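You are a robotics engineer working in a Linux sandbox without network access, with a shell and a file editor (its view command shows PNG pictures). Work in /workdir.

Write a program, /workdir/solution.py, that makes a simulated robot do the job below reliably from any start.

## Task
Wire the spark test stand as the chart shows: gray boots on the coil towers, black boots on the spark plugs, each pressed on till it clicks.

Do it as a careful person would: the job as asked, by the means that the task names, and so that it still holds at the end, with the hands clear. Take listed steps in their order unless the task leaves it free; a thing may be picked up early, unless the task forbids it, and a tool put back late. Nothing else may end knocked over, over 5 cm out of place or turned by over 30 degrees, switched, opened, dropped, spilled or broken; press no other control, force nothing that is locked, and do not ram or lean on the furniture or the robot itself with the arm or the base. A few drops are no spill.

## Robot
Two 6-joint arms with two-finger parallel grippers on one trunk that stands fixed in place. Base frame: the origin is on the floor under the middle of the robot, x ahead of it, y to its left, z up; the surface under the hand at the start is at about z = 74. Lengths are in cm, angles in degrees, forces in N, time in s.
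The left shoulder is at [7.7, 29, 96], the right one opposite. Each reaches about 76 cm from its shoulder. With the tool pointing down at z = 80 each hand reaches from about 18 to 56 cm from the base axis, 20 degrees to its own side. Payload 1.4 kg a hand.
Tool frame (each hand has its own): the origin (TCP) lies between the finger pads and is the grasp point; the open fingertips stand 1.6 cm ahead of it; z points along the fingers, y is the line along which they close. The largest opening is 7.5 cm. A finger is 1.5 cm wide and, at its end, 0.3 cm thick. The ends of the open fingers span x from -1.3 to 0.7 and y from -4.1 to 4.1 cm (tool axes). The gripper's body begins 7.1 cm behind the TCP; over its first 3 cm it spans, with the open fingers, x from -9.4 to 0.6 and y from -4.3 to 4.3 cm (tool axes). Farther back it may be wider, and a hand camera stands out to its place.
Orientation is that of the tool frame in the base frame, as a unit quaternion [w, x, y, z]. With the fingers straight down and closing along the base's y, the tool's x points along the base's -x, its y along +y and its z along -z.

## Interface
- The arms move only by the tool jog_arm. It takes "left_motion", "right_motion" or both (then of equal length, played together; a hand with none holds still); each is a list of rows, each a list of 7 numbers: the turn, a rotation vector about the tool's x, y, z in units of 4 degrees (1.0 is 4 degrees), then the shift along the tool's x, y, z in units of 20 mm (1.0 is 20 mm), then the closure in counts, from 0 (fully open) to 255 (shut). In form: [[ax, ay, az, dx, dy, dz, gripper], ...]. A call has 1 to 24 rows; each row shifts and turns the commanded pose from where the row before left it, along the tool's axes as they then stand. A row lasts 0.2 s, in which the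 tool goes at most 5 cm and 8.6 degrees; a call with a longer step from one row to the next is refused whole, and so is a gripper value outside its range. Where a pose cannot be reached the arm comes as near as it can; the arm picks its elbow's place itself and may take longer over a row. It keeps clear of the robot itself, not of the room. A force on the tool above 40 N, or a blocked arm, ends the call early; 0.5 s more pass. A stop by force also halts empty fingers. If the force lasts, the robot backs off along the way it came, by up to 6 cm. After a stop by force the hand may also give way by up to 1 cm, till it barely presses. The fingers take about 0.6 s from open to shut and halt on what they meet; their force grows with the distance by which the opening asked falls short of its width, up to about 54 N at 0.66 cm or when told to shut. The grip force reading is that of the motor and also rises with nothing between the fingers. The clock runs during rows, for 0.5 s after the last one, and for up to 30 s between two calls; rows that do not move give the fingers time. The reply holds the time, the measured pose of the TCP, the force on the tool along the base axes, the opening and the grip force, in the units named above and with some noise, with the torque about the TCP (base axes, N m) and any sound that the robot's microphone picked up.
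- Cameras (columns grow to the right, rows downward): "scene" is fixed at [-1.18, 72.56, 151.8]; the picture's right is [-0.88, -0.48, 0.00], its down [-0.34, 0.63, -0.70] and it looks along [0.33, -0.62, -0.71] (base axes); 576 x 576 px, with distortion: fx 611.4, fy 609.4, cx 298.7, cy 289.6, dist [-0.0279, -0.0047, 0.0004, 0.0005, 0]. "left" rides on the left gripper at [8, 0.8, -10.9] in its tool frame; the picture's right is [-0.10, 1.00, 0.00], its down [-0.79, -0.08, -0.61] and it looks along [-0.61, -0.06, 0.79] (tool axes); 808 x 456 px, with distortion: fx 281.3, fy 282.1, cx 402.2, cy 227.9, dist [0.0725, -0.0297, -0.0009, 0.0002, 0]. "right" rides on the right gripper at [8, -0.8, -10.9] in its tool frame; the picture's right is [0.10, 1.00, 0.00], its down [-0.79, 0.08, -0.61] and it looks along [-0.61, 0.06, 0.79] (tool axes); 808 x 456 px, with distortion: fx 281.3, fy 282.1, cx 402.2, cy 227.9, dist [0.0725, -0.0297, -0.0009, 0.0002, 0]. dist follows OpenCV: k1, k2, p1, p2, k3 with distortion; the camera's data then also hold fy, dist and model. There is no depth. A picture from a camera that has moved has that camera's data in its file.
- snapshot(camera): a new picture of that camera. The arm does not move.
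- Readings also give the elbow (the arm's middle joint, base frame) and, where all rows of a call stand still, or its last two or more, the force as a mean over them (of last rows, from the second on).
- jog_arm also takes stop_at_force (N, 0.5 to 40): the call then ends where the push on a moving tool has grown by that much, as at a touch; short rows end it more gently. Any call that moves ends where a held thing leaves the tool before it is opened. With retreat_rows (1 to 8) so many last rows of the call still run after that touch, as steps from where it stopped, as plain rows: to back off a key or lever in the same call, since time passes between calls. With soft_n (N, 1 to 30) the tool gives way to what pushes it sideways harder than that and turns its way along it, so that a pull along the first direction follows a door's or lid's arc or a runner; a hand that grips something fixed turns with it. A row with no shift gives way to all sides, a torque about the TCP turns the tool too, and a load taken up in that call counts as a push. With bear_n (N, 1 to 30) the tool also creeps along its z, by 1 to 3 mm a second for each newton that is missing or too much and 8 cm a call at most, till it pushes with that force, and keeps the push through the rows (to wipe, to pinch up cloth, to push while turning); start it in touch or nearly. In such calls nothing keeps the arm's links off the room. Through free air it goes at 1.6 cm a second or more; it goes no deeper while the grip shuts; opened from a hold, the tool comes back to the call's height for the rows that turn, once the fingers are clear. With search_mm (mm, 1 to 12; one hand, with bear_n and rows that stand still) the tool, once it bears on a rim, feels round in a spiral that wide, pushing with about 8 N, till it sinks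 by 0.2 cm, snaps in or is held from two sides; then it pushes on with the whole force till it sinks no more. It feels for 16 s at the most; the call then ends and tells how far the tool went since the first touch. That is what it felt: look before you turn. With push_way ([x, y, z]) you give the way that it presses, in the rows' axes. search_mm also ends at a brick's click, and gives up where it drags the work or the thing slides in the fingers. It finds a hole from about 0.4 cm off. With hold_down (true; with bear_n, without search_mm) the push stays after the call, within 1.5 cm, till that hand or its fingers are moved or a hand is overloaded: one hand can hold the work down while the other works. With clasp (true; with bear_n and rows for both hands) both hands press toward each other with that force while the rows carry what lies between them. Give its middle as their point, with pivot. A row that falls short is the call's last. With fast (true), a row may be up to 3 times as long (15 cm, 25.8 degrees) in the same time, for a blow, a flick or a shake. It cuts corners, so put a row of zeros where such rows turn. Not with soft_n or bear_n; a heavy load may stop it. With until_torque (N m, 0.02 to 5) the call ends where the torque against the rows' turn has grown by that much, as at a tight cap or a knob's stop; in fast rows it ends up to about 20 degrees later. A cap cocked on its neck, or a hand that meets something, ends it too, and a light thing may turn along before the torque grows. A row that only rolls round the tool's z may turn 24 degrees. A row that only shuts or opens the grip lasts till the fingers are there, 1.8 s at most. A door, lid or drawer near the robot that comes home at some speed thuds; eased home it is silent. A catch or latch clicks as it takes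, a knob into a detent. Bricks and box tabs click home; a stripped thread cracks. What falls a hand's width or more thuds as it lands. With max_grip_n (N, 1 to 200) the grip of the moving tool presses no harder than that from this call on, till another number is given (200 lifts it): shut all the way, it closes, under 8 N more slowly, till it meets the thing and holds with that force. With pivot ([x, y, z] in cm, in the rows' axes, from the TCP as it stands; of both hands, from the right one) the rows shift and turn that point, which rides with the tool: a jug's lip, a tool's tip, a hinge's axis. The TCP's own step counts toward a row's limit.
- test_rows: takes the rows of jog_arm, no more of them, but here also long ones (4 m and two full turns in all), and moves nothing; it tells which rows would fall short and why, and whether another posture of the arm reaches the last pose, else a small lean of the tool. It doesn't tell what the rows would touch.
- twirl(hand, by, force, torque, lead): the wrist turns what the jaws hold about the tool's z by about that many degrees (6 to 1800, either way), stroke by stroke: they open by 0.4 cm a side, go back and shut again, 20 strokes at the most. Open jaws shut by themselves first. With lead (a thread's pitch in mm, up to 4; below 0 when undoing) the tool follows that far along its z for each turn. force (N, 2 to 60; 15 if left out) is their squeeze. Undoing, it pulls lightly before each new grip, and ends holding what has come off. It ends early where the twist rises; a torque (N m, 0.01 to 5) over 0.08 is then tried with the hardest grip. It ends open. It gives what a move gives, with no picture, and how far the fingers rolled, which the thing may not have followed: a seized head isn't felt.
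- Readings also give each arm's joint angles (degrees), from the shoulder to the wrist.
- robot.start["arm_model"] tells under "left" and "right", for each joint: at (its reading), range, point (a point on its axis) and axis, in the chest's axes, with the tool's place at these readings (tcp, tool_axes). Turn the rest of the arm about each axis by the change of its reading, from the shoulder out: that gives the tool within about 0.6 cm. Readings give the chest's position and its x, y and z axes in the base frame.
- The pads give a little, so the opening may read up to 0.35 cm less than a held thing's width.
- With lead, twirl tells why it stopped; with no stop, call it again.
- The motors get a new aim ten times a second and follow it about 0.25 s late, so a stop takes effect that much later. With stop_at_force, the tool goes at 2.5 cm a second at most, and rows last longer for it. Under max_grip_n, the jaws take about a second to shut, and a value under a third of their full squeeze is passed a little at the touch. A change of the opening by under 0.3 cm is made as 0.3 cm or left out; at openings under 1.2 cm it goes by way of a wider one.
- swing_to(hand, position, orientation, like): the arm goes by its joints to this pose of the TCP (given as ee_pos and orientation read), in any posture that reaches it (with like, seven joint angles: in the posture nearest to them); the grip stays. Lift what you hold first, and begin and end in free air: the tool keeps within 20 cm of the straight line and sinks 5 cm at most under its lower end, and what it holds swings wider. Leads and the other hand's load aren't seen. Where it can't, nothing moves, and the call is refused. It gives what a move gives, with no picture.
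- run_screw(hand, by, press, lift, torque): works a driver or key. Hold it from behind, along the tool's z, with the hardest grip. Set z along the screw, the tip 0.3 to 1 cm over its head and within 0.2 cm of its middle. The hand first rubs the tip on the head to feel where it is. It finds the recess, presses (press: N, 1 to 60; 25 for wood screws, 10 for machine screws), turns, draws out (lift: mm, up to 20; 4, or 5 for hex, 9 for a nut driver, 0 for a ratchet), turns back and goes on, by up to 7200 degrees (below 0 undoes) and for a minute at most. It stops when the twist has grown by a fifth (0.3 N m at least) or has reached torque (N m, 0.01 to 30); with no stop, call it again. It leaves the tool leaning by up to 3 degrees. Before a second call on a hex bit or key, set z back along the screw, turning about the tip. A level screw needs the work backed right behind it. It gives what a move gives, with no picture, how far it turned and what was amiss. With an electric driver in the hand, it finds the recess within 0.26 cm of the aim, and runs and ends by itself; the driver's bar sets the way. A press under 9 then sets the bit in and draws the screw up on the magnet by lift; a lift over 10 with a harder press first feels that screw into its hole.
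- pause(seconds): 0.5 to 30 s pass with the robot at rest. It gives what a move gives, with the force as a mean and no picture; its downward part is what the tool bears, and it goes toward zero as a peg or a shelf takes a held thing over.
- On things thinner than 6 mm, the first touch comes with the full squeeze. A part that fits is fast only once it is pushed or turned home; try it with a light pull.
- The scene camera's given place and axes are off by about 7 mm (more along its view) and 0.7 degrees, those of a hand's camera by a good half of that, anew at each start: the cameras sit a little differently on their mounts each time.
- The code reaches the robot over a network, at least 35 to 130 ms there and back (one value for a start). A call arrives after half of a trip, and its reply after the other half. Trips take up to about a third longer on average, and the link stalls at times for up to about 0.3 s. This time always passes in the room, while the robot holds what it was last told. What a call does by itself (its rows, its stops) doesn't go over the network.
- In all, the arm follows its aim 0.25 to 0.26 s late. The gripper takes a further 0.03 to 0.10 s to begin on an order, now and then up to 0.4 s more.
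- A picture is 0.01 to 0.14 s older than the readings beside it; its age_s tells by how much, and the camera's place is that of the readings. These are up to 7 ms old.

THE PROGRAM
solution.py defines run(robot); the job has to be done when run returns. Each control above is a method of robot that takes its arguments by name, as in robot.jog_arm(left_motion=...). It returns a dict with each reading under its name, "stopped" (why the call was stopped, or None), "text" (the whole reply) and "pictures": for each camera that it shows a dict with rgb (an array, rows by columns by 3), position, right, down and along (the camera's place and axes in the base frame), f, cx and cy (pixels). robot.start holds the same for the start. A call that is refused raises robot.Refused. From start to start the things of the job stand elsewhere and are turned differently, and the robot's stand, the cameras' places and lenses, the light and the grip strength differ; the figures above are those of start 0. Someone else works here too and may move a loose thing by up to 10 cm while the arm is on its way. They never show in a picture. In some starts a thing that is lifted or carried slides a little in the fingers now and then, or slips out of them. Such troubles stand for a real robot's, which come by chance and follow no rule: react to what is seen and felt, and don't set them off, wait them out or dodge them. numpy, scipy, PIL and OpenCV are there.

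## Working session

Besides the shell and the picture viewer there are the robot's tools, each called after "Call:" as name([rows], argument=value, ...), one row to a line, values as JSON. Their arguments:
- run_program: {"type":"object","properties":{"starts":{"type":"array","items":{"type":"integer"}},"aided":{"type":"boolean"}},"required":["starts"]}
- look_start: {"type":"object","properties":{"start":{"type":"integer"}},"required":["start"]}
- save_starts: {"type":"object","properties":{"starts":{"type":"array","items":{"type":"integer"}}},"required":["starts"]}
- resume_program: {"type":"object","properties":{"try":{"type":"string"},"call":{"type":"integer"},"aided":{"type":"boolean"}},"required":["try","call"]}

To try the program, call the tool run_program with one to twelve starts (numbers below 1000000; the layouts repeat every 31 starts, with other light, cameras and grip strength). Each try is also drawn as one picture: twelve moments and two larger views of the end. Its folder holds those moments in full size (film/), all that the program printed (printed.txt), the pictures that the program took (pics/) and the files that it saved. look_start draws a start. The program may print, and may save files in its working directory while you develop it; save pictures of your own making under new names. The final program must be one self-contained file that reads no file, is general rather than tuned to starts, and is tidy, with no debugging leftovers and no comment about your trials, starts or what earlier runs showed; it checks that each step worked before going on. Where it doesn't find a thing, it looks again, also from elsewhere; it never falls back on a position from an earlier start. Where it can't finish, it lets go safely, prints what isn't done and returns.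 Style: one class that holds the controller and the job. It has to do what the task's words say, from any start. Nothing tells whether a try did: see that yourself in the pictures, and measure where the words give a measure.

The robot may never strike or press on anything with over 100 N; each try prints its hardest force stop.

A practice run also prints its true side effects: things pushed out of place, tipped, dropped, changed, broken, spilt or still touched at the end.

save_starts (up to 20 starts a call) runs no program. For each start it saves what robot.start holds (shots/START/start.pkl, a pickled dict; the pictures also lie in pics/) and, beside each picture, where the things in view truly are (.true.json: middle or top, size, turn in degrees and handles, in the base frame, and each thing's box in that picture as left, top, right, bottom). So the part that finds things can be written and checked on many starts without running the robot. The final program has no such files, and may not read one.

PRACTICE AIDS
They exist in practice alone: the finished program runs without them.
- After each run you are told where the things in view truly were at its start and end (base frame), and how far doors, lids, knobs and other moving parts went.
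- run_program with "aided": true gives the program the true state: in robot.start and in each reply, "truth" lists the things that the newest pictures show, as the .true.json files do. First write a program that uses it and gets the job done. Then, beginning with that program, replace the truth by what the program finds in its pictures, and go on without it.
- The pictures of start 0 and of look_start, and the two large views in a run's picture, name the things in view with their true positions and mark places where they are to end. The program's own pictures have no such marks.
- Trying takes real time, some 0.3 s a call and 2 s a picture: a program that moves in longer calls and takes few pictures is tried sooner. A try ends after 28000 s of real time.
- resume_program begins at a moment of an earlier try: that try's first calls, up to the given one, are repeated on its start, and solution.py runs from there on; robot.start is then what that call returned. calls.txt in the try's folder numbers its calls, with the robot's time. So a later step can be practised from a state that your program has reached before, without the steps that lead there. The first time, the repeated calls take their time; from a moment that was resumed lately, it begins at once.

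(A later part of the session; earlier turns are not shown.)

```bash
cd /workdir; sed -n 420,900p src/j_job.py
```

```text
            self.forget(post)
            raise RuntimeError(f"the boot has come off {post}")
        return expected

    def forget(self, post):
        self.places = {boot: place for boot, place in self.places.items() if place != post}
        self.seated.discard(post)
        del self.depths[post]

    # ---- handling boots

    def approach(self, boot, source, post, lean=0.0):
        """Open the hand above a boot, on the table or on a source post, so that it can go on to another post."""
        plan = self.plan(boot, source, post, lean)
        if plan.cost > BLOCKED:
            raise RuntimeError("the hand can't get at the boot")
        self.use(plan.hand)
        self.open_to(OPENING[boot.kind])
        rolled = levelled(boot) @ plan.roll
        self.travel(lifted(rolled @ plan.grip, rolled, 5))
        return plan

    def squeeze(self, least, most):
        """Shut the fingers; returns whether they press on something of such a width."""
        self.open_to(0)
        return least < self.gap() < most and self.reply[self.hand + "_gripper_force"] > 15

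    def grip(self, boot, widths=(0.8, 2.3)):
        before = carried(inverse(self.tool()), boot)
        if along(before, STATION[boot.kind])[2] > 1.6:
            raise RuntimeError("the fingers didn't get down beside the boot")
        if not self.squeeze(*widths):
            raise RuntimeError("the fingers didn't shut on the boot alone")
        self.held, self.trail = gripped(before), [self.joints()]

    def pick_up(self, boot, post, lean=0.0):
        """Take a boot from the table, finding it anew on the way down."""
        self.spurned.append(along(boot, 2.0))
        plan = self.approach(boot, None, post, lean)
        propped = is_propped(boot)
        for height in (2.2, 0, None):
            view = self.look()
            seen = fit_boot(view, loosened(boot, 3, 0.2) if propped else on_table(view, boot, 0.3))
            if height and not (seen.merit > 0.5 and shade_fits(view, seen, 0.1)):
                seen = look_alike(view, boot)
            if seen and seen.merit > 0.5:
                self.loose = [carried(frame(origin=along(seen, 1.5) - along(boot, 1.5)), other) for other in self.loose]
                boot = seen
            elif not behind_cable(view, boot):
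                raise RuntimeError("the boot isn't where it was seen")
            if height:
                self.cables = cable_balls(view, boot)
                plan = self.plan(boot, None, post, lean, same_hand=True)
                if plan.cost > BLOCKED:
                    raise RuntimeError("the hand can't get at the boot")
            if height is not None:
                rolled = levelled(boot) @ plan.roll
                room = self.finger_room(rolled @ plan.grip, boot)[:, 0]
                goal = rolled @ plan.grip @ frame(origin=SIDESTEPS[(room - 0.3 * abs(SIDESTEPS)).argmax()] * Y)
                self.reach(off_table(lifted(goal, rolled, height), self.gap(), 0.15), stop_at_force=TOUCH)
        self.grip(boot, SQUEEZED[boot.kind])
        self.follow([self.joints_at(lifted(self.tool(), rolled, 4))])
        if self.gap() < 0.8:
            raise RuntimeError("the boot has slipped")
        self.spurned.pop()

    def pinch(self, boot, plan):
        """Take a boot's lead by its cable and lift that a little."""
        if plan.cost > BLOCKED:
            raise RuntimeError("the hand can't get at the lead")
        self.spurned.append(plan.cable[2])
        self.open_to(OPENING["cable"])
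        self.travel(frame(origin=4 * Z) @ plan.pose)
        view, shifts = self.look(), np.outer(np.arange(-1.5, 1.51, 0.1), unit(plan.pose[:3, 1] * [1, 1, 0]))
        misfit = np.nan_to_num(off_cable(view, plan.cable + shifts[:, None]), nan=0.5) @ [0.1, 0.25, 0.3, 0.25, 0.1]
        best = (misfit + 0.1 * (shifts ** 2).sum(axis=1)).argmin()
        if misfit[best] > 0.4:
            raise RuntimeError("the cable isn't where it was seen")
        goal = frame(origin=shifts[best]) @ plan.pose
        self.reach(frame(origin=0.8 * Z) @ goal, 0.2)
        sunk = frame(origin=(-1.2 if plan.cable[2, 2] < 0.5 else -0.5) * Z) @ goal
        self.drive([self.joints_at(sunk) + self.trim[self.hand]], stop_at_force=TOUCH)
        self.drive([self.joints()])
        if not self.squeeze(0.12, 1.3):
            raise RuntimeError("the fingers missed the cable")
        self.held, self.trail = carried(inverse(self.tool()), boot), [self.joints()]
        self.follow([self.joints_at(frame(origin=2.5 * Z) @ self.tool())])
        self.spurned.pop()

    def tow(self, lead, plan, lift):
        """Take a lead by its bend to where its gray boot is easier to take: along the table, or lifted clear of all."""
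        self.pinch(next(iter(lead.boots.values())), plan)
        tool, lie = self.tool(), levelled(lead.boots["gray"]) if "gray" in lead.boots else lie_of(lead)
        options = np.array(list(itertools.product(range(-22, 15, 2), range(-20, 21, 2), np.radians([0, 15, -15, 30, -30]))))
        options = options[np.hypot(options[:, 0], options[:, 1]) > 5]
        shifts = options * [1, 1, 0]
        moves = np.array([frame(about(2, part * options[:, 2]), tool[:3, 3] + part * shifts) @ frame(origin=-tool[:3, 3])
                          for part in (0.3, 0.65, 1)])
        if lift:  # the lead hangs on edge, and is let down sideways so that it lies flat again
            aside = tool[:3, 1] * np.sign((lead.points.mean(axis=0) - tool[:3, 3]) @ tool[:3, 1])
            moves = np.array([moves[-1] @ frame(origin=4 * aside + 6 * Z), moves[-1]])
        outlines = lead.points[::4] @ np.swapaxes(moves[..., :3, :3], -1, -2) + moves[..., None, :3, 3]
        balls, retaken = self.obstacles(), moves[-1] @ lie @ frame(attitude(0, 15), [2.3, 0, 1])
        cost = (self.strain(self.hand, moves[-2:] @ tool, 0.6, balls, 1.5).sum(axis=0)
                + np.minimum(self.strain(self.hand, retaken, 3.2, balls, 2.5), 4)
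                + self.crowding(outlines, []).mean(axis=0) + (1 + 2 * lift) * self.crowding(outlines[-1], self.lying)
                + 2 * shortfall(41 - abs(retaken[:, 1, 3]), 8) + (1 + unit(shifts) @ lie[:3, 0]) * (not lift)
                + 0.02 * np.linalg.norm(shifts, axis=1) + 0.2 * abs(options[:, 2]))
        way = moves[:, cost.argmin()] @ tool
        if lift:
            self.travel(way[0], HANGING)
        self.follow([self.joints_at(pose) for pose in (*way, frame(origin=-1.5 * Z) @ way[-1])])
        self.laid = self.tool()[:3, 3]
        self.release()

    def draw(self, boot, plan):
        """Shift a loose boot a little, by the cable just behind it."""
        self.use(plan.hand)
        self.pinch(boot, plan)
        self.drive([self.joints_at(frame(origin=plan.shift - Z) @ self.tool())])
        self.release()

    def uncross(self, lead):
        """Lift a lead's black boot over the gray one to its own side; returns whether there was room for that."""
        black, aside = lead.boots["black"], wing_of(lead) * seen_from_gray(lead)[-4, 1]
        shift = frame(origin=(4.5 - aside) * wing_of(lead) * levelled(lead.boots["gray"])[:3, 1])
        plan = self.plan(black, None, None)
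        end = frame(origin=Z) @ shift @ levelled(black) @ plan.roll @ plan.grip
        if plan.cost + self.strain(plan.hand, end, 3.2, self.obstacles()) + self.failures_at(along(black, 2.0)) > 2:
            return False
        self.pick_up(black, None)
        self.follow([self.joints_at(frame(origin=height * Z) @ shift @ self.tool()) for height in (0, -3)])
        self.release()
        return True

    def pull_off(self, source, post):
        """Take the boot off a post."""
        if source in TOWERS:
            self.use(hand_at(side_of(source)))
        plan = self.approach(boot_on(source, self.depths[source]), source, post)
        self.reach(levelled(self.see_on(source)) @ plan.roll @ plan.grip)
        self.grip(self.see_on(source))
        if self.slide(source, boot_on(source, 0).pose @ plan.roll, -0.7, 38) > 0:
            self.held = None
            raise RuntimeError("the boot wouldn't come off")
        self.forget(source)
        self.trail = [self.joints()]

    def check_held(self, post):
        """Look, and see how the boot lies in the fingers now, and that it can go on a post like that."""
        view = self.look()
        view.pose = self.mount[self.hand]
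        seen = self.gap() > 0.7 and fit_held(view, self.held, self.gap())
        if not seen:
            raise RuntimeError("the boot has slipped")
        self.held = seen
        if self.unfit(post) > BLOCKED:
            raise RuntimeError("the boot has turned in the fingers")

    def unfit(self, post):
        """How much worse the present grip suits a post than the best one would."""
        grips = np.concatenate([self.grip_now()[None], grip_choices(self.held.kind, either_way=False)[0]])
        strain = self.post_strain(self.hand, post, grips).min(axis=0)
        return strain[0] - strain.min()

    def leaning(self, post):
        """The held boot's pose at a post's tip, with the lean that suits the hand best."""
        return boot_on(post, 0).pose @ ROLLS[self.post_strain(self.hand, post, self.grip_now()[None]).argmin()]

    def grip_now(self):
        return inverse(levelled(self.held) @ frame(about(0, np.pi)))

    def mouth(self, post):
        """Where the held boot's mouth is from a post's tip."""
        return apply(self.tool(), along(self.held, length_of(self.held.kind))) - tip_of(post)

    def slide(self, post, rolled, depth, most):
        """Push or pull the held boot along a post to a depth, with a force that grows while it sticks."""
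        hand, force, at = self.hand, 1.0, self.mouth(post)[0]
        way = np.sign(depth - at)
        self.clicked = False
        while way * (depth - at) > 0 and force < (most if at > 0.45 or way < 0 else 9) and not (self.clicked and way > 0):
            goal = frame(origin=(at + 0.35 * way) * X) @ rolled @ self.grip_now()
            target = self.joints_at(goal)
            point = apply(stand_pose(self.errors), tip_of(post))
            push = yielding(hand, target, point, way * force * stand_pose(self.errors)[:3, 0])
            if not self.drive([target + self.trim[hand] + push]):
                break
            gained = way * (self.mouth(post)[0] - at)
            at += way * gained
            force = max(force + (np.clip(0.2 * force, 1.6, 3.5) if gained < 0.2 else min(4 * (0.4 - gained), 0.8)), 0)
            level = frame(origin=(way * gained - 0.35 * way) * X) @ goal
            self.trim[hand] = np.clip(self.trim[hand] + 0.4 * (self.joints_at(level) - self.joints()),
                                      -TRIM_LIMIT, TRIM_LIMIT)
        self.drive([self.joints()])
        return self.mouth(post)[0]

    def way_in(self, post):
        """Tool poses that bring a hanging lead down before a tower, slewed so that it misses the robot's platform."""
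        side, room, y = side_of(post), self.errors[12] - PLATFORM[1, 0], tip_of(post)[1]
        if room < 17.5:  # the lead's bend has to swing in under the platform
            slew, y, low = 1.3, y + 8 * side, TOWER_Z + 0.3
            stops = [(slew, -6, y, HANGING), (slew, -6, y, low), (0, -5, y, low)]
        else:
            slew, y = np.arccos(min((room - 6.5) / 16.5, 1)), y + 4 * side
            stops = [(slew, -6, y, HANGING), (slew, -6, y, 9)]
        return [boot_pose(place, -side * angle) @ self.grip_now()
                for angle, *place in [(max(slew, 1.0), -6, 26 * side, HANGING), *stops]]

    def lay_down(self, side, roll=0.0):
        """Lay the held lead on a free spot; rolled far enough, it comes to lie on its other side."""
        spots = np.array(list(itertools.product(range(-7, 18, 2), side * np.arange(22, 39, 4), -side * np.radians([90, 70, 110, 45]))))
        poses, grip = boot_pose(np.c_[spots[:, :2], np.full(len(spots), 3 if roll else 1.6)], spots[:, 2]), self.grip_now()
        outline = np.array([(x, y * side, 0, 1) for x in range(-16, 6, 2) for y in (-2, 1.5, 5)])
        low = poses @ frame(about(0, roll)) @ grip
        high = frame(origin=(HANGING - 3 - grip[2, 3] / 2) * Z + (11 if roll else 2) * side * poses[:, :3, 1]) @ low
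        retaken = poses @ frame(attitude(0, 15), [2, 0, 1])
        strain = sum(self.strain(self.hand, ends, 3.2, self.obstacles(), 1.0) for ends in (low, high, retaken))
        best = (strain + self.crowding(outline @ np.swapaxes(poses, 1, 2), self.lying)
                + 0.01 * np.hypot(spots[:, 0] + 3, abs(spots[:, 1]) - 26)).argmin()
        self.travel(high[best], HANGING - 2)
        self.follow([self.joints_at(pose) for pose in (frame(origin=-7 * Z) @ high[best], low[best])])
        self.laid = self.tool()[:3, 3]
        self.release()

    def release(self):
        """Open the fingers and draw the hand back."""
        self.held = None
        self.open_to(3.2)
        self.reach(self.tool() @ frame(origin=-2.5 * Z), 1)
        self.reach(frame(origin=3 * Z) @ self.tool(), 1)

    def line_up(self, post, rolled, shift):
        """Bring the held boot's mouth just before a post's tip, so much above it; returns whether it is there."""
        self.reach(frame(origin=-STAND_OFF * X) @ rolled @ self.grip_now(), 0.3, 2)
        for _ in range(3):
            if not self.reply["stopped"]:
                self.reach(frame(origin=-0.6 * X) @ rolled @ self.grip_now(), 0.1, 4)
            if self.reply["stopped"]:
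                raise RuntimeError("the hand met something before the post")
            self.check_held(post)
            miss = np.linalg.norm(self.mouth(post)[1:] - [0, shift])
            if miss < 0.17:
                break
        return miss < 0.35

    def put(self, post, home):
        """Carry the held boot to a post and press it on: till it clicks, or only so far that it hangs there.

        One that sticks twice short of the click is left hanging, to be gripped anew.
        """
        kind, rolled = self.held.kind, self.leaning(post)
        before = frame(origin=-STAND_OFF * X) @ rolled @ self.grip_now()
        if kind == "black":
            self.travel(lifted(before, rolled, 3))
        else:
            self.travel(before, 0)
        self.check_held(post)
        for shift in (0, 0.2, -0.2, 0.4, -0.4):
            rolled = self.leaning(post)
            shifted = frame(origin=shift * Z) @ rolled
            if not self.line_up(post, shifted, shift):
                self.trim[self.hand] *= 0
                continue
            reached = self.slide(post, shifted, 3.2 if home else HUNG[kind], 48 if home else 17)
            if self.clicked:
                self.seated.add(post)
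            if self.clicked or (0.8 < reached < SEATED[kind] + 0.3 and (shift or not home)):
                self.depths[post] = SEATED[kind] if self.clicked else reached
                break
            self.slide(post, shifted, -0.5, 25)
        else:
            raise RuntimeError("the boot wouldn't go on")
        self.held = None
        self.open_to(OPENING[kind])
        self.reach(lifted(self.tool(), rolled, 5), 1)

    # ---- the job

    def fetch(self, post):
        """Bring a loose lead before a tower. One that lies awkwardly, tangled or upside down is first laid down anew."""
        side = side_of(post)
        for patience in (5, 4, 3, 2, 1, 0):
            lead = self.find_lead(post)
            upside_down = patience > 1 and "gray" in lead.boots and wing_of(lead) != side
            caught = patience > 1 and any(beneath(lead, other) > 0.4 for other in self.lying)
            crossed = patience > 2 and is_crossed(lead) and not (upside_down or caught)
            if crossed and self.uncross(lead):
                continue
            if not (upside_down or caught or crossed) and self.bother(lead, post) < AWKWARD + 2 * (patience < 2):
                self.pick_up(lead.boots["gray"], post)
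                if patience > 1 and self.unfit(post) > AWKWARD + 0.3:
                    self.lay_down(side)
                    continue
                first, *rest = self.way_in(post)
                self.travel(first, HANGING)
                return self.follow([self.joints_at(pose) for pose in rest])
            pinch = self.plan_pinch(lead)
            if self.bother(lead, None) + 3 * caught > pinch.cost + (AWKWARD if upside_down else 0.4):
                self.tow(lead, pinch, caught)
            else:
                self.pick_up(lead.boots["gray"], None, -0.35 * side * upside_down)
                self.lay_down(side, 1.3 * side * upside_down)
        raise RuntimeError("no lead could be laid ready")

    def lay_ready(self, lead, post):
        """Find the black boot of a lead that is on its tower. If it lies awkwardly, it is drawn aside."""
        def trouble(draw):
            flat = SimpleNamespace(kind="black", pose=boot_pose(along(boot, 2.1) * [1, 1, 0] + draw.shift + 0.88 * Z, heading_of(boot)))
            others = np.vstack([other.points for other in self.lying] + [99 * X])
            return (self.plan(flat, None, post).cost + 0.06 * np.linalg.norm(draw.shift) + 0.5 * draw.cost
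                    + 2 * shortfall(apart(along(flat, np.arange(-3.0, 6)), others).min(), 2.5))

        for patience in (2, 1, 0):
            boot = self.find_black(lead)
            self.loose = [other for other in self.loose if other is not boot]
            cost = self.plan(boot, None, post).cost + 1.5 * is_propped(boot)
            if cost < AWKWARD or not patience:
                break
            draws = [draw for draw in (self.plan_draw(boot, shift) for shift in DRAWS) if draw.cost < AWKWARD]
            draw = min(draws, key=trouble, default=None)
            if not draw or trouble(draw) > cost - 0.2:
                break
            self.draw(boot, draw)
        if cost > BLOCKED + 1.5 * is_propped(boot):
            raise RuntimeError("the hand can't get at the black boot")
        self.waiting[lead] = boot
        return boot

    def move(self, lead, post):
        """Bring one of a lead's boots to a post."""
        kind, source, home = kind_of(post), self.places.get((lead, kind_of(post))), post in (lead, WIRING[lead])
        if post in self.depths and post != source:
            raise RuntimeError("another boot is still on that post")
        if source:
            self.pull_off(source, post)
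        elif kind == "black" and (lead, "gray") in self.places:
            self.pick_up(self.lay_ready(lead, post), post)
            del self.waiting[lead]
        elif kind == "gray" and (lead, "black") not in self.places:
            self.fetch(post)
        else:
            raise RuntimeError("the gray boot isn't on its tower")
        try:
            self.put(post, home)
        except RuntimeError:
            if source and self.gap() > 0.7:
                self.put(source, False)
                self.places[lead, kind] = source
            raise
        self.places[lead, kind] = post
        self.see_on(post)
        if home and post not in self.seated:
            raise RuntimeError("the boot didn't click")

    def take_off(self, lead):
        """Lay a lead that is on the stand by one boot only back on the table."""
        posts = [post for (name, _), post in self.places.items() if name == lead]
        if len(posts) == 1:
            self.pull_off(posts[0], None)
            self.waiting.pop(lead, None)
            self.follow([self.joints_at(pose) for pose in self.way_in(posts[0])[::-1]])
            self.lay_down(side_of(lead))

    def let_go(self):
        """Put what the hand holds back where it came from, and lift the hand clear."""
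        if self.held and self.gap() > 0.12:
            with suppress(RuntimeError):
                self.follow(self.trail[::-1])
        self.release()

    def attempt(self, tries, step, *arguments):
        """Try a step so many times at most; returns whether it worked."""
        for _ in range(tries):
            try:
                step(*arguments)
                return True
            except (RuntimeError, self.robot.Refused) as trouble:
                print(f"{' '.join((step.__name__, *arguments))}: {trouble}")
                with suppress(self.robot.Refused):
                    self.let_go()
        return False

    def wire(self, lead, posts):
        """Take a lead's boots to these posts in turn. A fresh lead that gives trouble is begun again."""
        steps = [(self.move, lead, post) for post in posts] + [(self.lay_ready, lead, WIRING[lead])] * (posts[-1] in TOWERS)
        done = 0
        for _ in range(3):
            while done < len(steps) and self.attempt(2, *steps[done]):
                done += 1
            if done == len(steps):
                return
            if done == 1 and posts[0] in TOWERS:
                self.attempt(2, self.take_off, lead)
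                done = int((lead, "gray") in self.places)

    def inspect(self):
        """Look along the stand, and note how deep each boot sits or that it is gone."""
        sights = {post: [] for post in self.depths}
        for y in (-12, -6, 0, 6, 12):
            self.use(hand_at(self.errors[13] + y))
            self.travel(self.viewpoint([1, y, 6], 0, 21), 17)
            view = self.look()
            for post in sights:
                if abs(tip_of(post)[1] - y) < 9:
                    expected = boot_on(post, self.depths[post])
                    boot = fit_boot(view, expected)
                    depth = along(boot, length_of(boot.kind))[0] - tip_of(post)[0]
                    sights[post].append((boot.merit, depth, view.share > 0 and post_is_bare(view, expected)))
        for post, seen in sights.items():
            merit, depth, _ = max(seen)
            if merit > 0.7:
                self.depths[post] = depth
            elif all(bare for *_, bare in seen):
                self.forget(post)

    def undone(self):
        """Each lead and post where the boot isn't home."""
        return [(lead, post) for lead, plug in WIRING.items() for post in (lead, plug)
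                if self.places.get((lead, kind_of(post))) != post or post not in self.seated
                or self.depths[post] < SEATED[kind_of(post)] - 0.4]

    def run(self):
        if self.attempt(2, self.calibrate_hands):
            for lead, posts in (entry.split(":") for entry in MOVES.split()):
                self.wire(lead, posts)
            self.attempt(2, self.inspect)
            for lead, post in self.undone():
                self.attempt(2, self.move, lead, post)
            self.attempt(3, self.park)
        missing = ", ".join(f"the {kind_of(post)} boot of lead {lead} on {post}" for lead, post in self.undone())
        print(f"Not done: {missing}." if missing else "All leads are wired.")


def run(robot):
    SparkStandWirer(robot).run()
```

```bash
cd /workdir; cat src/a_head.py src/c_arm.py src/d_hand.py src/h_space.py
```

```text
import itertools
from contextlib import suppress
from copy import copy
from types import SimpleNamespace

import cv2
import numpy as np
from scipy.ndimage import minimum_filter
from scipy.spatial import KDTree
from scipy.spatial.transform import Rotation

cv2.setNumThreads(1)
X, Y, Z = np.eye(3)
TABLE = 74.0


# ---------------------------------------------------------------- geometry

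def unit(v):
    v = np.asarray(v, float)
    return v / np.maximum(np.linalg.norm(v, axis=-1, keepdims=True), 1e-12)


def turn(vector):
    """Rotation matrix of a rotation vector in radians."""
    return cv2.Rodrigues(np.asarray(vector, float))[0]


def turn_of(matrix):
    return Rotation.from_matrix(matrix).as_rotvec()


def frame(rotation=np.eye(3), origin=(0, 0, 0)):
    pose = np.tile(np.eye(4), np.broadcast_shapes(np.shape(rotation)[:-2], np.shape(origin)[:-1]) + (1, 1))
    pose[..., :3, :3], pose[..., :3, 3] = rotation, origin
    return pose


def inverse(pose):
    return frame(pose[:3, :3].T, -pose[:3, :3].T @ pose[:3, 3])


def apply(pose, points):
    return np.asarray(points, float) @ pose[:3, :3].T + pose[:3, 3]


def nudge(step):
    """Small motion: rotation vector, then shift."""
    return frame(turn(step[:3]), step[3:6])


def step_of(pose):
    return np.r_[turn_of(pose[:3, :3]), pose[:3, 3]]


def across(axis):
    """Two unit vectors square to an axis; the first one is level."""
    first = unit(np.cross(Z if abs(axis[2]) < 0.99 else X, axis))
    return first, np.cross(axis, first)


# --------------------------------------------------------------- kinematics

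HANDS = {"left": 1, "right": -1}
DOWN = np.diag([-1.0, 1.0, -1.0])
BASE = np.array([6.0, 30.0, 96.0])
WRIST = np.array([-4.42, 0.0, -16.62])
SHOULDER, UPPER_ARM, FOREARM, LINK, CROOK = 2.0, 26.4, 25.22, 7.4, np.radians(13.76)
STIFFNESS = 100 * np.array([400, 600, 600, 24, 15, 10.0])  # N cm per rad
LIMITS = np.radians([[-148, 173], [-88, 118], [2, 175], [-88, 85], [2, 178], [-118, 118]])


def about(axis, angles):
    """Rotation matrices about a coordinate axis (0, 1 or 2), for any array of angles."""
    angles = np.asarray(angles, float)
    i, j = (axis + 1) % 3, (axis + 2) % 3
    matrices = np.zeros(angles.shape + (3, 3))
    matrices[..., axis, axis] = 1
    matrices[..., i, i] = matrices[..., j, j] = np.cos(angles)
    matrices[..., j, i], matrices[..., i, j] = np.sin(angles), -np.sin(angles)
    return matrices


def attitude(yaw=0.0, pitch=0.0, roll=0.0):
    """Tool axes: fingers down, tipped ahead by pitch, leant about the heading by roll (degrees)."""
    return about(2, np.radians(yaw)) @ about(0, np.radians(roll)) @ about(1, -np.radians(pitch)) @ DOWN


def mirrored(hand, poses):
    """The right arm is the mirror image of the left one."""
    flip = np.array([1, HANDS[hand], 1, 1])
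    return poses * flip * flip[:, None]


def joints_for(hand, poses, errors=0.0):
    """Joint readings for tool poses, and how far (rad) they stay from a limit; negative out of reach."""
    poses = mirrored(hand, poses)
    wrist = poses[..., :3, 3] + poses[..., :3, :3] @ WRIST - BASE
    azimuth = np.arctan2(wrist[..., 1], wrist[..., 0])
    local = about(2, -azimuth) @ poses[..., :3, :3] @ DOWN
    dip = np.arctan2(local[..., 0, 2], local[..., 2, 2])
    out = np.hypot(wrist[..., 0], wrist[..., 1]) - SHOULDER + LINK * np.sin(dip)
    up = wrist[..., 2] + LINK * np.cos(dip)
    cosine = (out ** 2 + up ** 2 - UPPER_ARM ** 2 - FOREARM ** 2) / (2 * UPPER_ARM * FOREARM)
    bend = np.arccos(np.clip(cosine, -1, 1))
    lift = np.arctan2(out, up) - np.arctan2(FOREARM * np.sin(bend), UPPER_ARM + FOREARM * np.cos(bend))
    joints = np.stack([-azimuth, lift, bend + CROOK, np.pi + dip - lift - bend - CROOK,
                       np.arccos(np.clip(local[..., 1, 2], -1, 1)),
                       np.arctan2(local[..., 1, 0], local[..., 1, 1])], axis=-1) - errors
    room = np.minimum(joints - LIMITS[:, 0], LIMITS[:, 1] - joints).min(axis=-1)
    return joints, np.minimum(room, 3 * (0.97 - cosine))


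def chain(hand, joints):
    """Tool pose for joint angles, with each joint's axis and a point on it."""
    heading = about(2, -joints[0])
    slopes = np.cumsum(joints[1:4]) - [0, CROOK, 0]
    links = np.array([UPPER_ARM, FOREARM, LINK])[:, None] * np.stack([np.sin(slopes), 0 * slopes, np.cos(slopes)], 1)
    knees = BASE + np.cumsum(np.vstack([SHOULDER * X, links]), axis=0) @ heading.T
    dipped = heading @ about(1, slopes[2] - np.pi)
    leant = dipped @ about(0, joints[4] - np.pi / 2)
    axes = leant @ about(2, joints[5]) @ DOWN
    flip = np.array([1, HANDS[hand], 1])
    spins = np.array([-Z, heading[:, 1], heading[:, 1], heading[:, 1], dipped[:, 0], leant[:, 2]])
    return (mirrored(hand, frame(axes, knees[3] - axes @ WRIST)), spins * flip * HANDS[hand],
            np.vstack([BASE, knees, knees[3]]) * flip)


def yielding(hand, joints, point, force):
    """How far the soft joints must be commanded beyond their angles to exert a force at a point."""
    _, spins, origins = chain(hand, joints)
    return np.cross(spins, point - origins) @ force / STIFFNESS


def joint_path(hand, stops, stride):
    """Joint angles from stop to stop, in steps that shift the tool by a stride at most."""
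    path = []
    for start, end in zip(stops, stops[1:]):
        poses = [chain(hand, joints)[0] for joints in np.linspace(start, end, 9)]
        turns, shifts = 8 * np.linalg.norm([step_of(inverse(a) @ b).reshape(2, 3) for a, b in zip(poses, poses[1:])],
                                           axis=2).max(axis=0)
        path += list(np.linspace(start, end, int(max(shifts / stride, turns / 0.12, abs(end - start).max() / 0.11)) + 2)[1:])
    return path


# -------------------------------------------------------------------- hand

FINGER_BACK = 0.68
FINGER = np.array([[1.36, -0.87, 0.25], [-1.38, -3.0, 0.75], [-5.3, -7.1, 2.45], [-7.1, -9.4, 2.45]])  # z, x, thickness


def finger_corners(gap, side):
    """Corners of a finger's cross-sections, from the tip to the root."""
    return np.array([[(x, side * (gap / 2 + y), z) for x in (FINGER_BACK, front) for y in (0, thickness)]
                     for z, front, thickness in FINGER])


def hand_mask(view, gap):
    """Where the hand shows in its own camera; the view's pose is in the tool frame."""
    solids = [np.array(list(itertools.product((-9.4, 0.8), (-4.5, 4.5), (-10.0, -6.2))))]
    for side in (1, -1):
        corners = finger_corners(gap, side)
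        solids += [corners[:2], corners[1:]]
    return covered(view, solids)


def finger_edges(view, gap):
    """Points on the fingers' outlines, their pixels, normals and the signs of their contrast."""
    outer = [(FINGER_BACK, 0.25, 1.36), (FINGER_BACK, 0.754, -1.38), (FINGER_BACK, 1.72, -3.67)]
    tip = [(FINGER_BACK, 0, 1.36), (FINGER_BACK, 0.25, 1.36)]
    inner = [(-0.87, 0.01, 1.31), (-2.59, 0.07, -0.7), (-4.17, 0.14, -3.3)]
    lines = [(outer, (14, 22), -Y), (tip, (3,), -Z), (inner, (8, 10), Y)]
    points, tangents, inward = [], [], []
    for side, (line, counts, way) in itertools.product((1, -1), lines):
        line = (np.array(line) + [0, gap / 2, 0]) * [1, side, 1]
        for start, end, count in zip(line, line[1:], counts):
            points.append(start + np.linspace(0.15, 0.85, count)[:, None] * (end - start))
            tangents.append(np.tile(unit(end - start), (count, 1)))
            inward.append(np.tile(way * [1, side, 1], (count, 1)))
    points = np.vstack(points)
    pixels, normals = normals_in(view, points, np.vstack(tangents))
    return points, pixels, normals, -np.sign(((project(view, points + 0.05 * np.vstack(inward)) - pixels) * normals).sum(1))


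def find_mount(shots, nominal):
    """The camera's true place on the tool, from the fingers' outlines in (view, gap) pairs."""
    shifts = np.array(list(itertools.product(*(np.arange(-r, r + 0.01, r / 11) for r in (1.2, 1.2, 2.2)))))
    score = 0
    for view, gap in shots:
        view.pose = nominal
        points, _, normals, signs = (part[::3] for part in finger_edges(view, gap))
        level = cv2.GaussianBlur(np.log(view.light + 15), (0, 0), 1.5)
        slope = np.dstack([cv2.Sobel(level, cv2.CV_32F, 1, 0), cv2.Sobel(level, cv2.CV_32F, 0, 1)])
        pixels = to_pixels(view, apply(inverse(nominal), points)[None] - shifts[:, None])
        score = score + np.tanh((sample(slope, pixels) * normals).sum(2) * signs).sum(1)
    mount = nominal @ frame(origin=shifts[score.argmax()])
    prior = np.diag(np.repeat((0.006, 0.6), 3) ** -2.0)
    for reach in (5, 3):
        parts = []
        for view, gap in shots:
            view.pose = mount
            points, pixels, normals, signs = finger_edges(view, gap)
            parts.append((-motion_jacobian(view, mount, points, normals),
                          *edge_peaks(view.light, pixels, normals, signs, reach, view.red)))
        step, _, weight = settle(*map(np.vstack, zip(*parts)), (2, 2, 1.5, 1, 1, 0.7, 0.7), prior,
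                                 step_of(inverse(mount) @ nominal), np.zeros(6))
        mount = mount @ nudge(step)
    return mount, float((weight > 0.5).mean())


# --------------------------------------------------------------- clearance
# Obstacles are balls (x, y, z, radius) in the stand's frame.

HEIGHTS = np.array([-1.4, 0.0, 1.4, 3.3, 4.5, 5.2, 10.2, 10.3])  # above the TCP
THICKNESS = np.array([0.25, 0.5, 0.75, 1.55, 2.1, 2.4, 2.45, 1.5])  # of a finger there
CAMERA_BOX = np.array([8.85, 0.8, -12.0]) + np.array(list(itertools.product((-1.25, 1.25), repeat=3))) @ np.array(
    [[-0.79, -0.08, -0.61], [-0.1, 1.0, 0.0], [-0.61, -0.06, 0.79]])
PLATFORM = np.array([[-20.0, -42.0, 81.0], [16.0, 42.0, 86.0]])


def row_of_balls(start, end, radius):
    count = int(np.linalg.norm(np.subtract(end, start)) / 0.8) + 2
    return np.c_[np.linspace(start, end, count), np.full(count, radius)]


def stand_balls():
    rows = [((x, -15.4, z), (x, 15.4, z), 0.35) for x, z in ((2.77, 5.25), (2.77, 2.5), (6.37, 5.25))]
    rows += [((x, -16.5, z), (x, 16.5, z), 0.5) for x in (10.95, 11.95) for z in (9.3, 11.3)]
    rows += [((0.0, -19.2, 0.3), (0.0, 19.2, 0.3), 0.3)]
    for side in (1, -1):
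        rows += [((0, side * y, 0.3), (12.6, side * y, 0.3), 0.3) for y in (17.5, 19.2)]
        rows += [((2.77, side * 15.4, z), (6.37, side * 15.4, z), 0.35) for z in (2.5, 5.25)]
        rows += [((11.45, side * 15, 1), (11.45, side * 15, 8.8), 1.15)]
        rows += [((x, side * 18.1, 0.4), (x, side * 18.1, 0.5), 0.75) for x in (1.1, 11.3)]
    for y in COLUMNS:
        rows += [((0.55, y, TOWER_Z), (2, y, TOWER_Z), 0.62), ((6.2, y, PLUG_Z), (6.3, y, PLUG_Z), 0.3),
                 ((6.9, y, PLUG_Z), (8, y, PLUG_Z), 0.47), ((8.7, y, PLUG_Z), (10, y, PLUG_Z), 0.7)]
    return np.vstack([row_of_balls(*row) for row in rows])


def chart_balls(pose):
    face = on_chart(*np.meshgrid(np.linspace(-19.5, 19.5, 14), np.arange(1.5, 30, 3))) + [1.5, 0, -1]
    centres = apply(pose, np.vstack([face, list(itertools.product((5, 8, 11, 14), (-19.5, 19.5), [0]))]))
    return np.c_[centres, np.full(len(centres), 2.0)]


def boot_balls(boot, cable=3.0):
    """Balls that fill a boot and a piece of its cable."""
    stations = np.r_[np.arange(-cable, 0, 0.7), np.linspace(0.3, length_of(boot.kind) - 0.7, 6)]
    return np.c_[along(boot, stations), np.interp(stations, *PROFILE[boot.kind].T, left=CABLE)]


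def cable_balls(view, boot):
    """Balls for the cables that the view shows on the table around a boot."""
    spots = at_height(view, np.argwhere(view.red & ~view.hidden)[:, ::-1], CABLE)
    spots = np.unique(np.rint(3 * spots[np.linalg.norm(spots - along(boot, 2.5), axis=1) < 4]), axis=0) / 3
    return np.c_[spots[:, :2], np.tile([0.5, 0.12], (len(spots), 1))]


def ball_clearance(poses, gap, balls, shutting=False):
    """For each tool pose, about how far the hand stays from the nearest ball, as it is or while it shuts."""
    if len(poses) > 400:
        return np.concatenate([ball_clearance(part, gap, balls, shutting) for part in np.array_split(poses, 4)])
    middle = poses[:, :3, 3].mean(axis=0)
    balls = balls[np.linalg.norm(balls[:, :3] - middle, axis=1) < 19 + np.abs(poses[:, :3, 3] - middle).max()]
    if not len(balls):
        return np.full(len(poses), 9.0)
    local = ((balls[None, :, :3] - poses[:, None, :3, 3]) @ poses[:, :3, :3]).astype(np.float32)
    back, aside, height = local[..., 0], np.abs(local[..., 1]), -local[..., 2]
    outer = np.maximum(gap / 2 + np.interp(height, HEIGHTS, THICKNESS), 4.3 * (height > 6.7) * (height < 10.3))
    inner = gap / 2 - 0.25 * (height > 3.9)
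    blade, root = 0.74 * (-back - 2.0 - 0.86 * height), 0.96 * (2.34 - 0.29 * back - height)  # the finger's sloping front
    hand = np.maximum.reduce([np.minimum(blade, root), -back - np.where(height < 10.3, 9.7, 7.6), back - FINGER_BACK,
                              aside - outer, HEIGHTS[0] - height, np.minimum(inner - aside, 6.7 - height) - 9 * shutting])
    camera = np.maximum.reduce([np.abs(back - 5.3) - 5.3, aside - 2.2, np.abs(height - 12) - 2])
    return (np.minimum(hand, camera) - balls[:, 3]).min(axis=1)


def hand_corners(poses, hand, gap):
    """The hand's outermost corners at each tool pose, the camera's first."""
    corners = np.vstack([CAMERA_BOX * [1, HANDS[hand], 1], finger_corners(gap, 1).reshape(-1, 3),
                         finger_corners(gap, -1).reshape(-1, 3),
                         list(itertools.product((-9.8, 0.7), (-4.3, 4.3), (-7.1, -10.1))), [(4, 0, -10), (2, 0, -14)],
                         list(itertools.product((-8.5, 0), (-4, 4), (-19, -26)))])
    return corners @ np.swapaxes(poses[:, :3, :3], 1, 2) + poses[:, None, :3, 3]


def body_clearance(corners):
    """For each set of the hand's corners in the base frame, its distance from the robot's platform and shoulders."""
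    platform = np.maximum(PLATFORM[0] - corners, corners - PLATFORM[1]).max(axis=2)
    camera = corners[:, :8].mean(axis=1)
    shoulder = np.linalg.norm(np.c_[camera[:, 0], abs(camera[:, 1]), camera[:, 2]] - BASE, axis=1)
    return np.minimum.reduce([platform[:, :8].min(axis=1), platform[:, 8:].min(axis=1) - 0.6, shoulder - 8.5])


def off_body(hand, joints, gap):
    """Joint angles for the tool moved ahead or up as little as it takes to stay off the robot's body."""
    shifts = np.multiply.outer(np.arange(0, 7, 0.25), [X, Z, unit(X + Z)]).reshape(-1, 3)
    poses = frame(origin=shifts) @ chain(hand, joints)[0]
    first = (body_clearance(hand_corners(poses, hand, gap)) > 0.7).argmax()
    return joints_for(hand, poses[first])[0] if first else joints


def shortfall(values, wanted):
    return np.maximum(1 - values / wanted, 0) ** 2


# ------------------------------------------------------------------- grips

OPENING = {"gray": 3.2, "black": 2.9, "cable": 2.1}
SQUEEZED = {"gray": (1.0, 1.5), "black": (1.35, 2.0)}  # the openings that a loose boot gives under the full grip
STATION = {"gray": 2.7, "black": 3.3}  # where the pads best hold a boot
SEATED = {"gray": 1.75, "black": 2.2}  # how deep a post goes into a boot that has clicked
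LEANS = np.radians([0, 7, -7, 14, -14, 22, -22, 32, -32])
ROLLS = frame(about(0, LEANS))
SIDESTEPS = np.array([0, 0.25, -0.25, 0.5, -0.5])


def grip_choices(kind, either_way):
    """Tool poses in a boot's frame, and how much each is disliked."""
    yaw, pitch, shift, depth = np.array(list(itertools.product(
        (0, 180)[:1 + either_way], (-10, -4, 1, 5, 9, 13, 17, 22, 27, 32, 38, 45),
        (-0.9, -0.6, -0.3, 0), (0.7, 1.0)))).T
    axes = attitude(yaw, pitch)
    pads = np.stack([np.full_like(depth, -0.2), 0 * depth, depth], axis=1)
    origins = (STATION[kind] + shift)[:, None] * X - (axes @ pads[:, :, None])[..., 0]
    return frame(axes, origins), yaw / 400 + 0.1 * ((pitch - 17) / 20) ** 2 + 0.4 * shift ** 2 + 1.2 * (depth - 0.7) ** 2


def pinch_choices(lead):
    """Tool poses that pinch a lead's cable near its bend, the points pinched, and how much each is disliked."""
    node, yaw, swing, pitch, lean = np.array(list(itertools.product(
        range(9, 42, 2), (0, 180), (0, 22, -22), (0, 12, 24, 36, 48), (0, 5, -5, 10, -10)))).T
    ways = unit(lead.points[node + 2] - lead.points[node - 2])
    axes = attitude(np.degrees(np.arctan2(ways[:, 1], ways[:, 0])) + yaw + swing, pitch, lean)
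    straight = np.linalg.norm(lead.points[node + 3] - lead.points[node - 3], axis=1) / (6 * STEP)
    dislike = (((node - 25) / 18) ** 2 + 3 * (1 - straight) + 2 * ways[:, 2] ** 4
               + (swing / 30) ** 2 + (pitch / 70) ** 2 + (lean / 30) ** 2)
    return frame(axes, lead.points[node] - 0.3 * axes[..., 2]), node, dislike


def off_table(poses, gap, height):
    """Tool poses, each raised as far as it takes to keep the fingertips at a height."""
    tips = np.vstack([finger_corners(gap, side)[0] for side in (1, -1)])
    lowest = (poses[..., 2, :3] @ tips.T).min(axis=-1) + poses[..., 2, 3]
    return frame(origin=np.multiply.outer(np.maximum(height - lowest, 0), Z)) @ poses


def boot_pose(middle, heading):
    """The pose of a level boot, from where its middle is."""
    return frame(about(2, heading), middle) @ frame(origin=-2.1 * X)


def heading_of(boot):
    return np.arctan2(boot.pose[1, 0], boot.pose[0, 0])


def side_of(post):
    return 1 if tip_of(post)[1] > 0 else -1


def hand_at(y):
    return "left" if y > 0 else "right"


def kind_of(post):
    return "gray" if post in TOWERS else "black"


def tip_of(post):
    if post in TOWERS:
        return np.array([0, COLUMNS[TOWERS.index(post)], TOWER_Z])
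    return np.array([PLUG_X, COLUMNS[PLUGS.index(post)], PLUG_Z])


def boot_on(post, depth, spread=(3, 2, 0.3, 0.1, 0.15)):
    return boot_at(kind_of(post), tip_of(post) + (depth - length_of(kind_of(post))) * X, X, spread)


def levelled(boot):
    """A boot's pose, rolled so that its y is level."""
    return frame(np.column_stack([boot.pose[:3, 0], *across(boot.pose[:3, 0])]), boot.pose[:3, 3])


def lifted(poses, lean_axes, height):
    return frame(poses[..., :3, :3], poses[..., :3, 3] + height * lean_axes[..., :3, 2])


def gripped(boot):
    """A boot in the tool's frame, as the fingers centre it between them."""
    return boot_at(boot.kind, boot.pose[:3, 3] * [1, 0, 1], unit(boot.pose[:3, 0] * [1, 0, 1]), np.ones(5))
```

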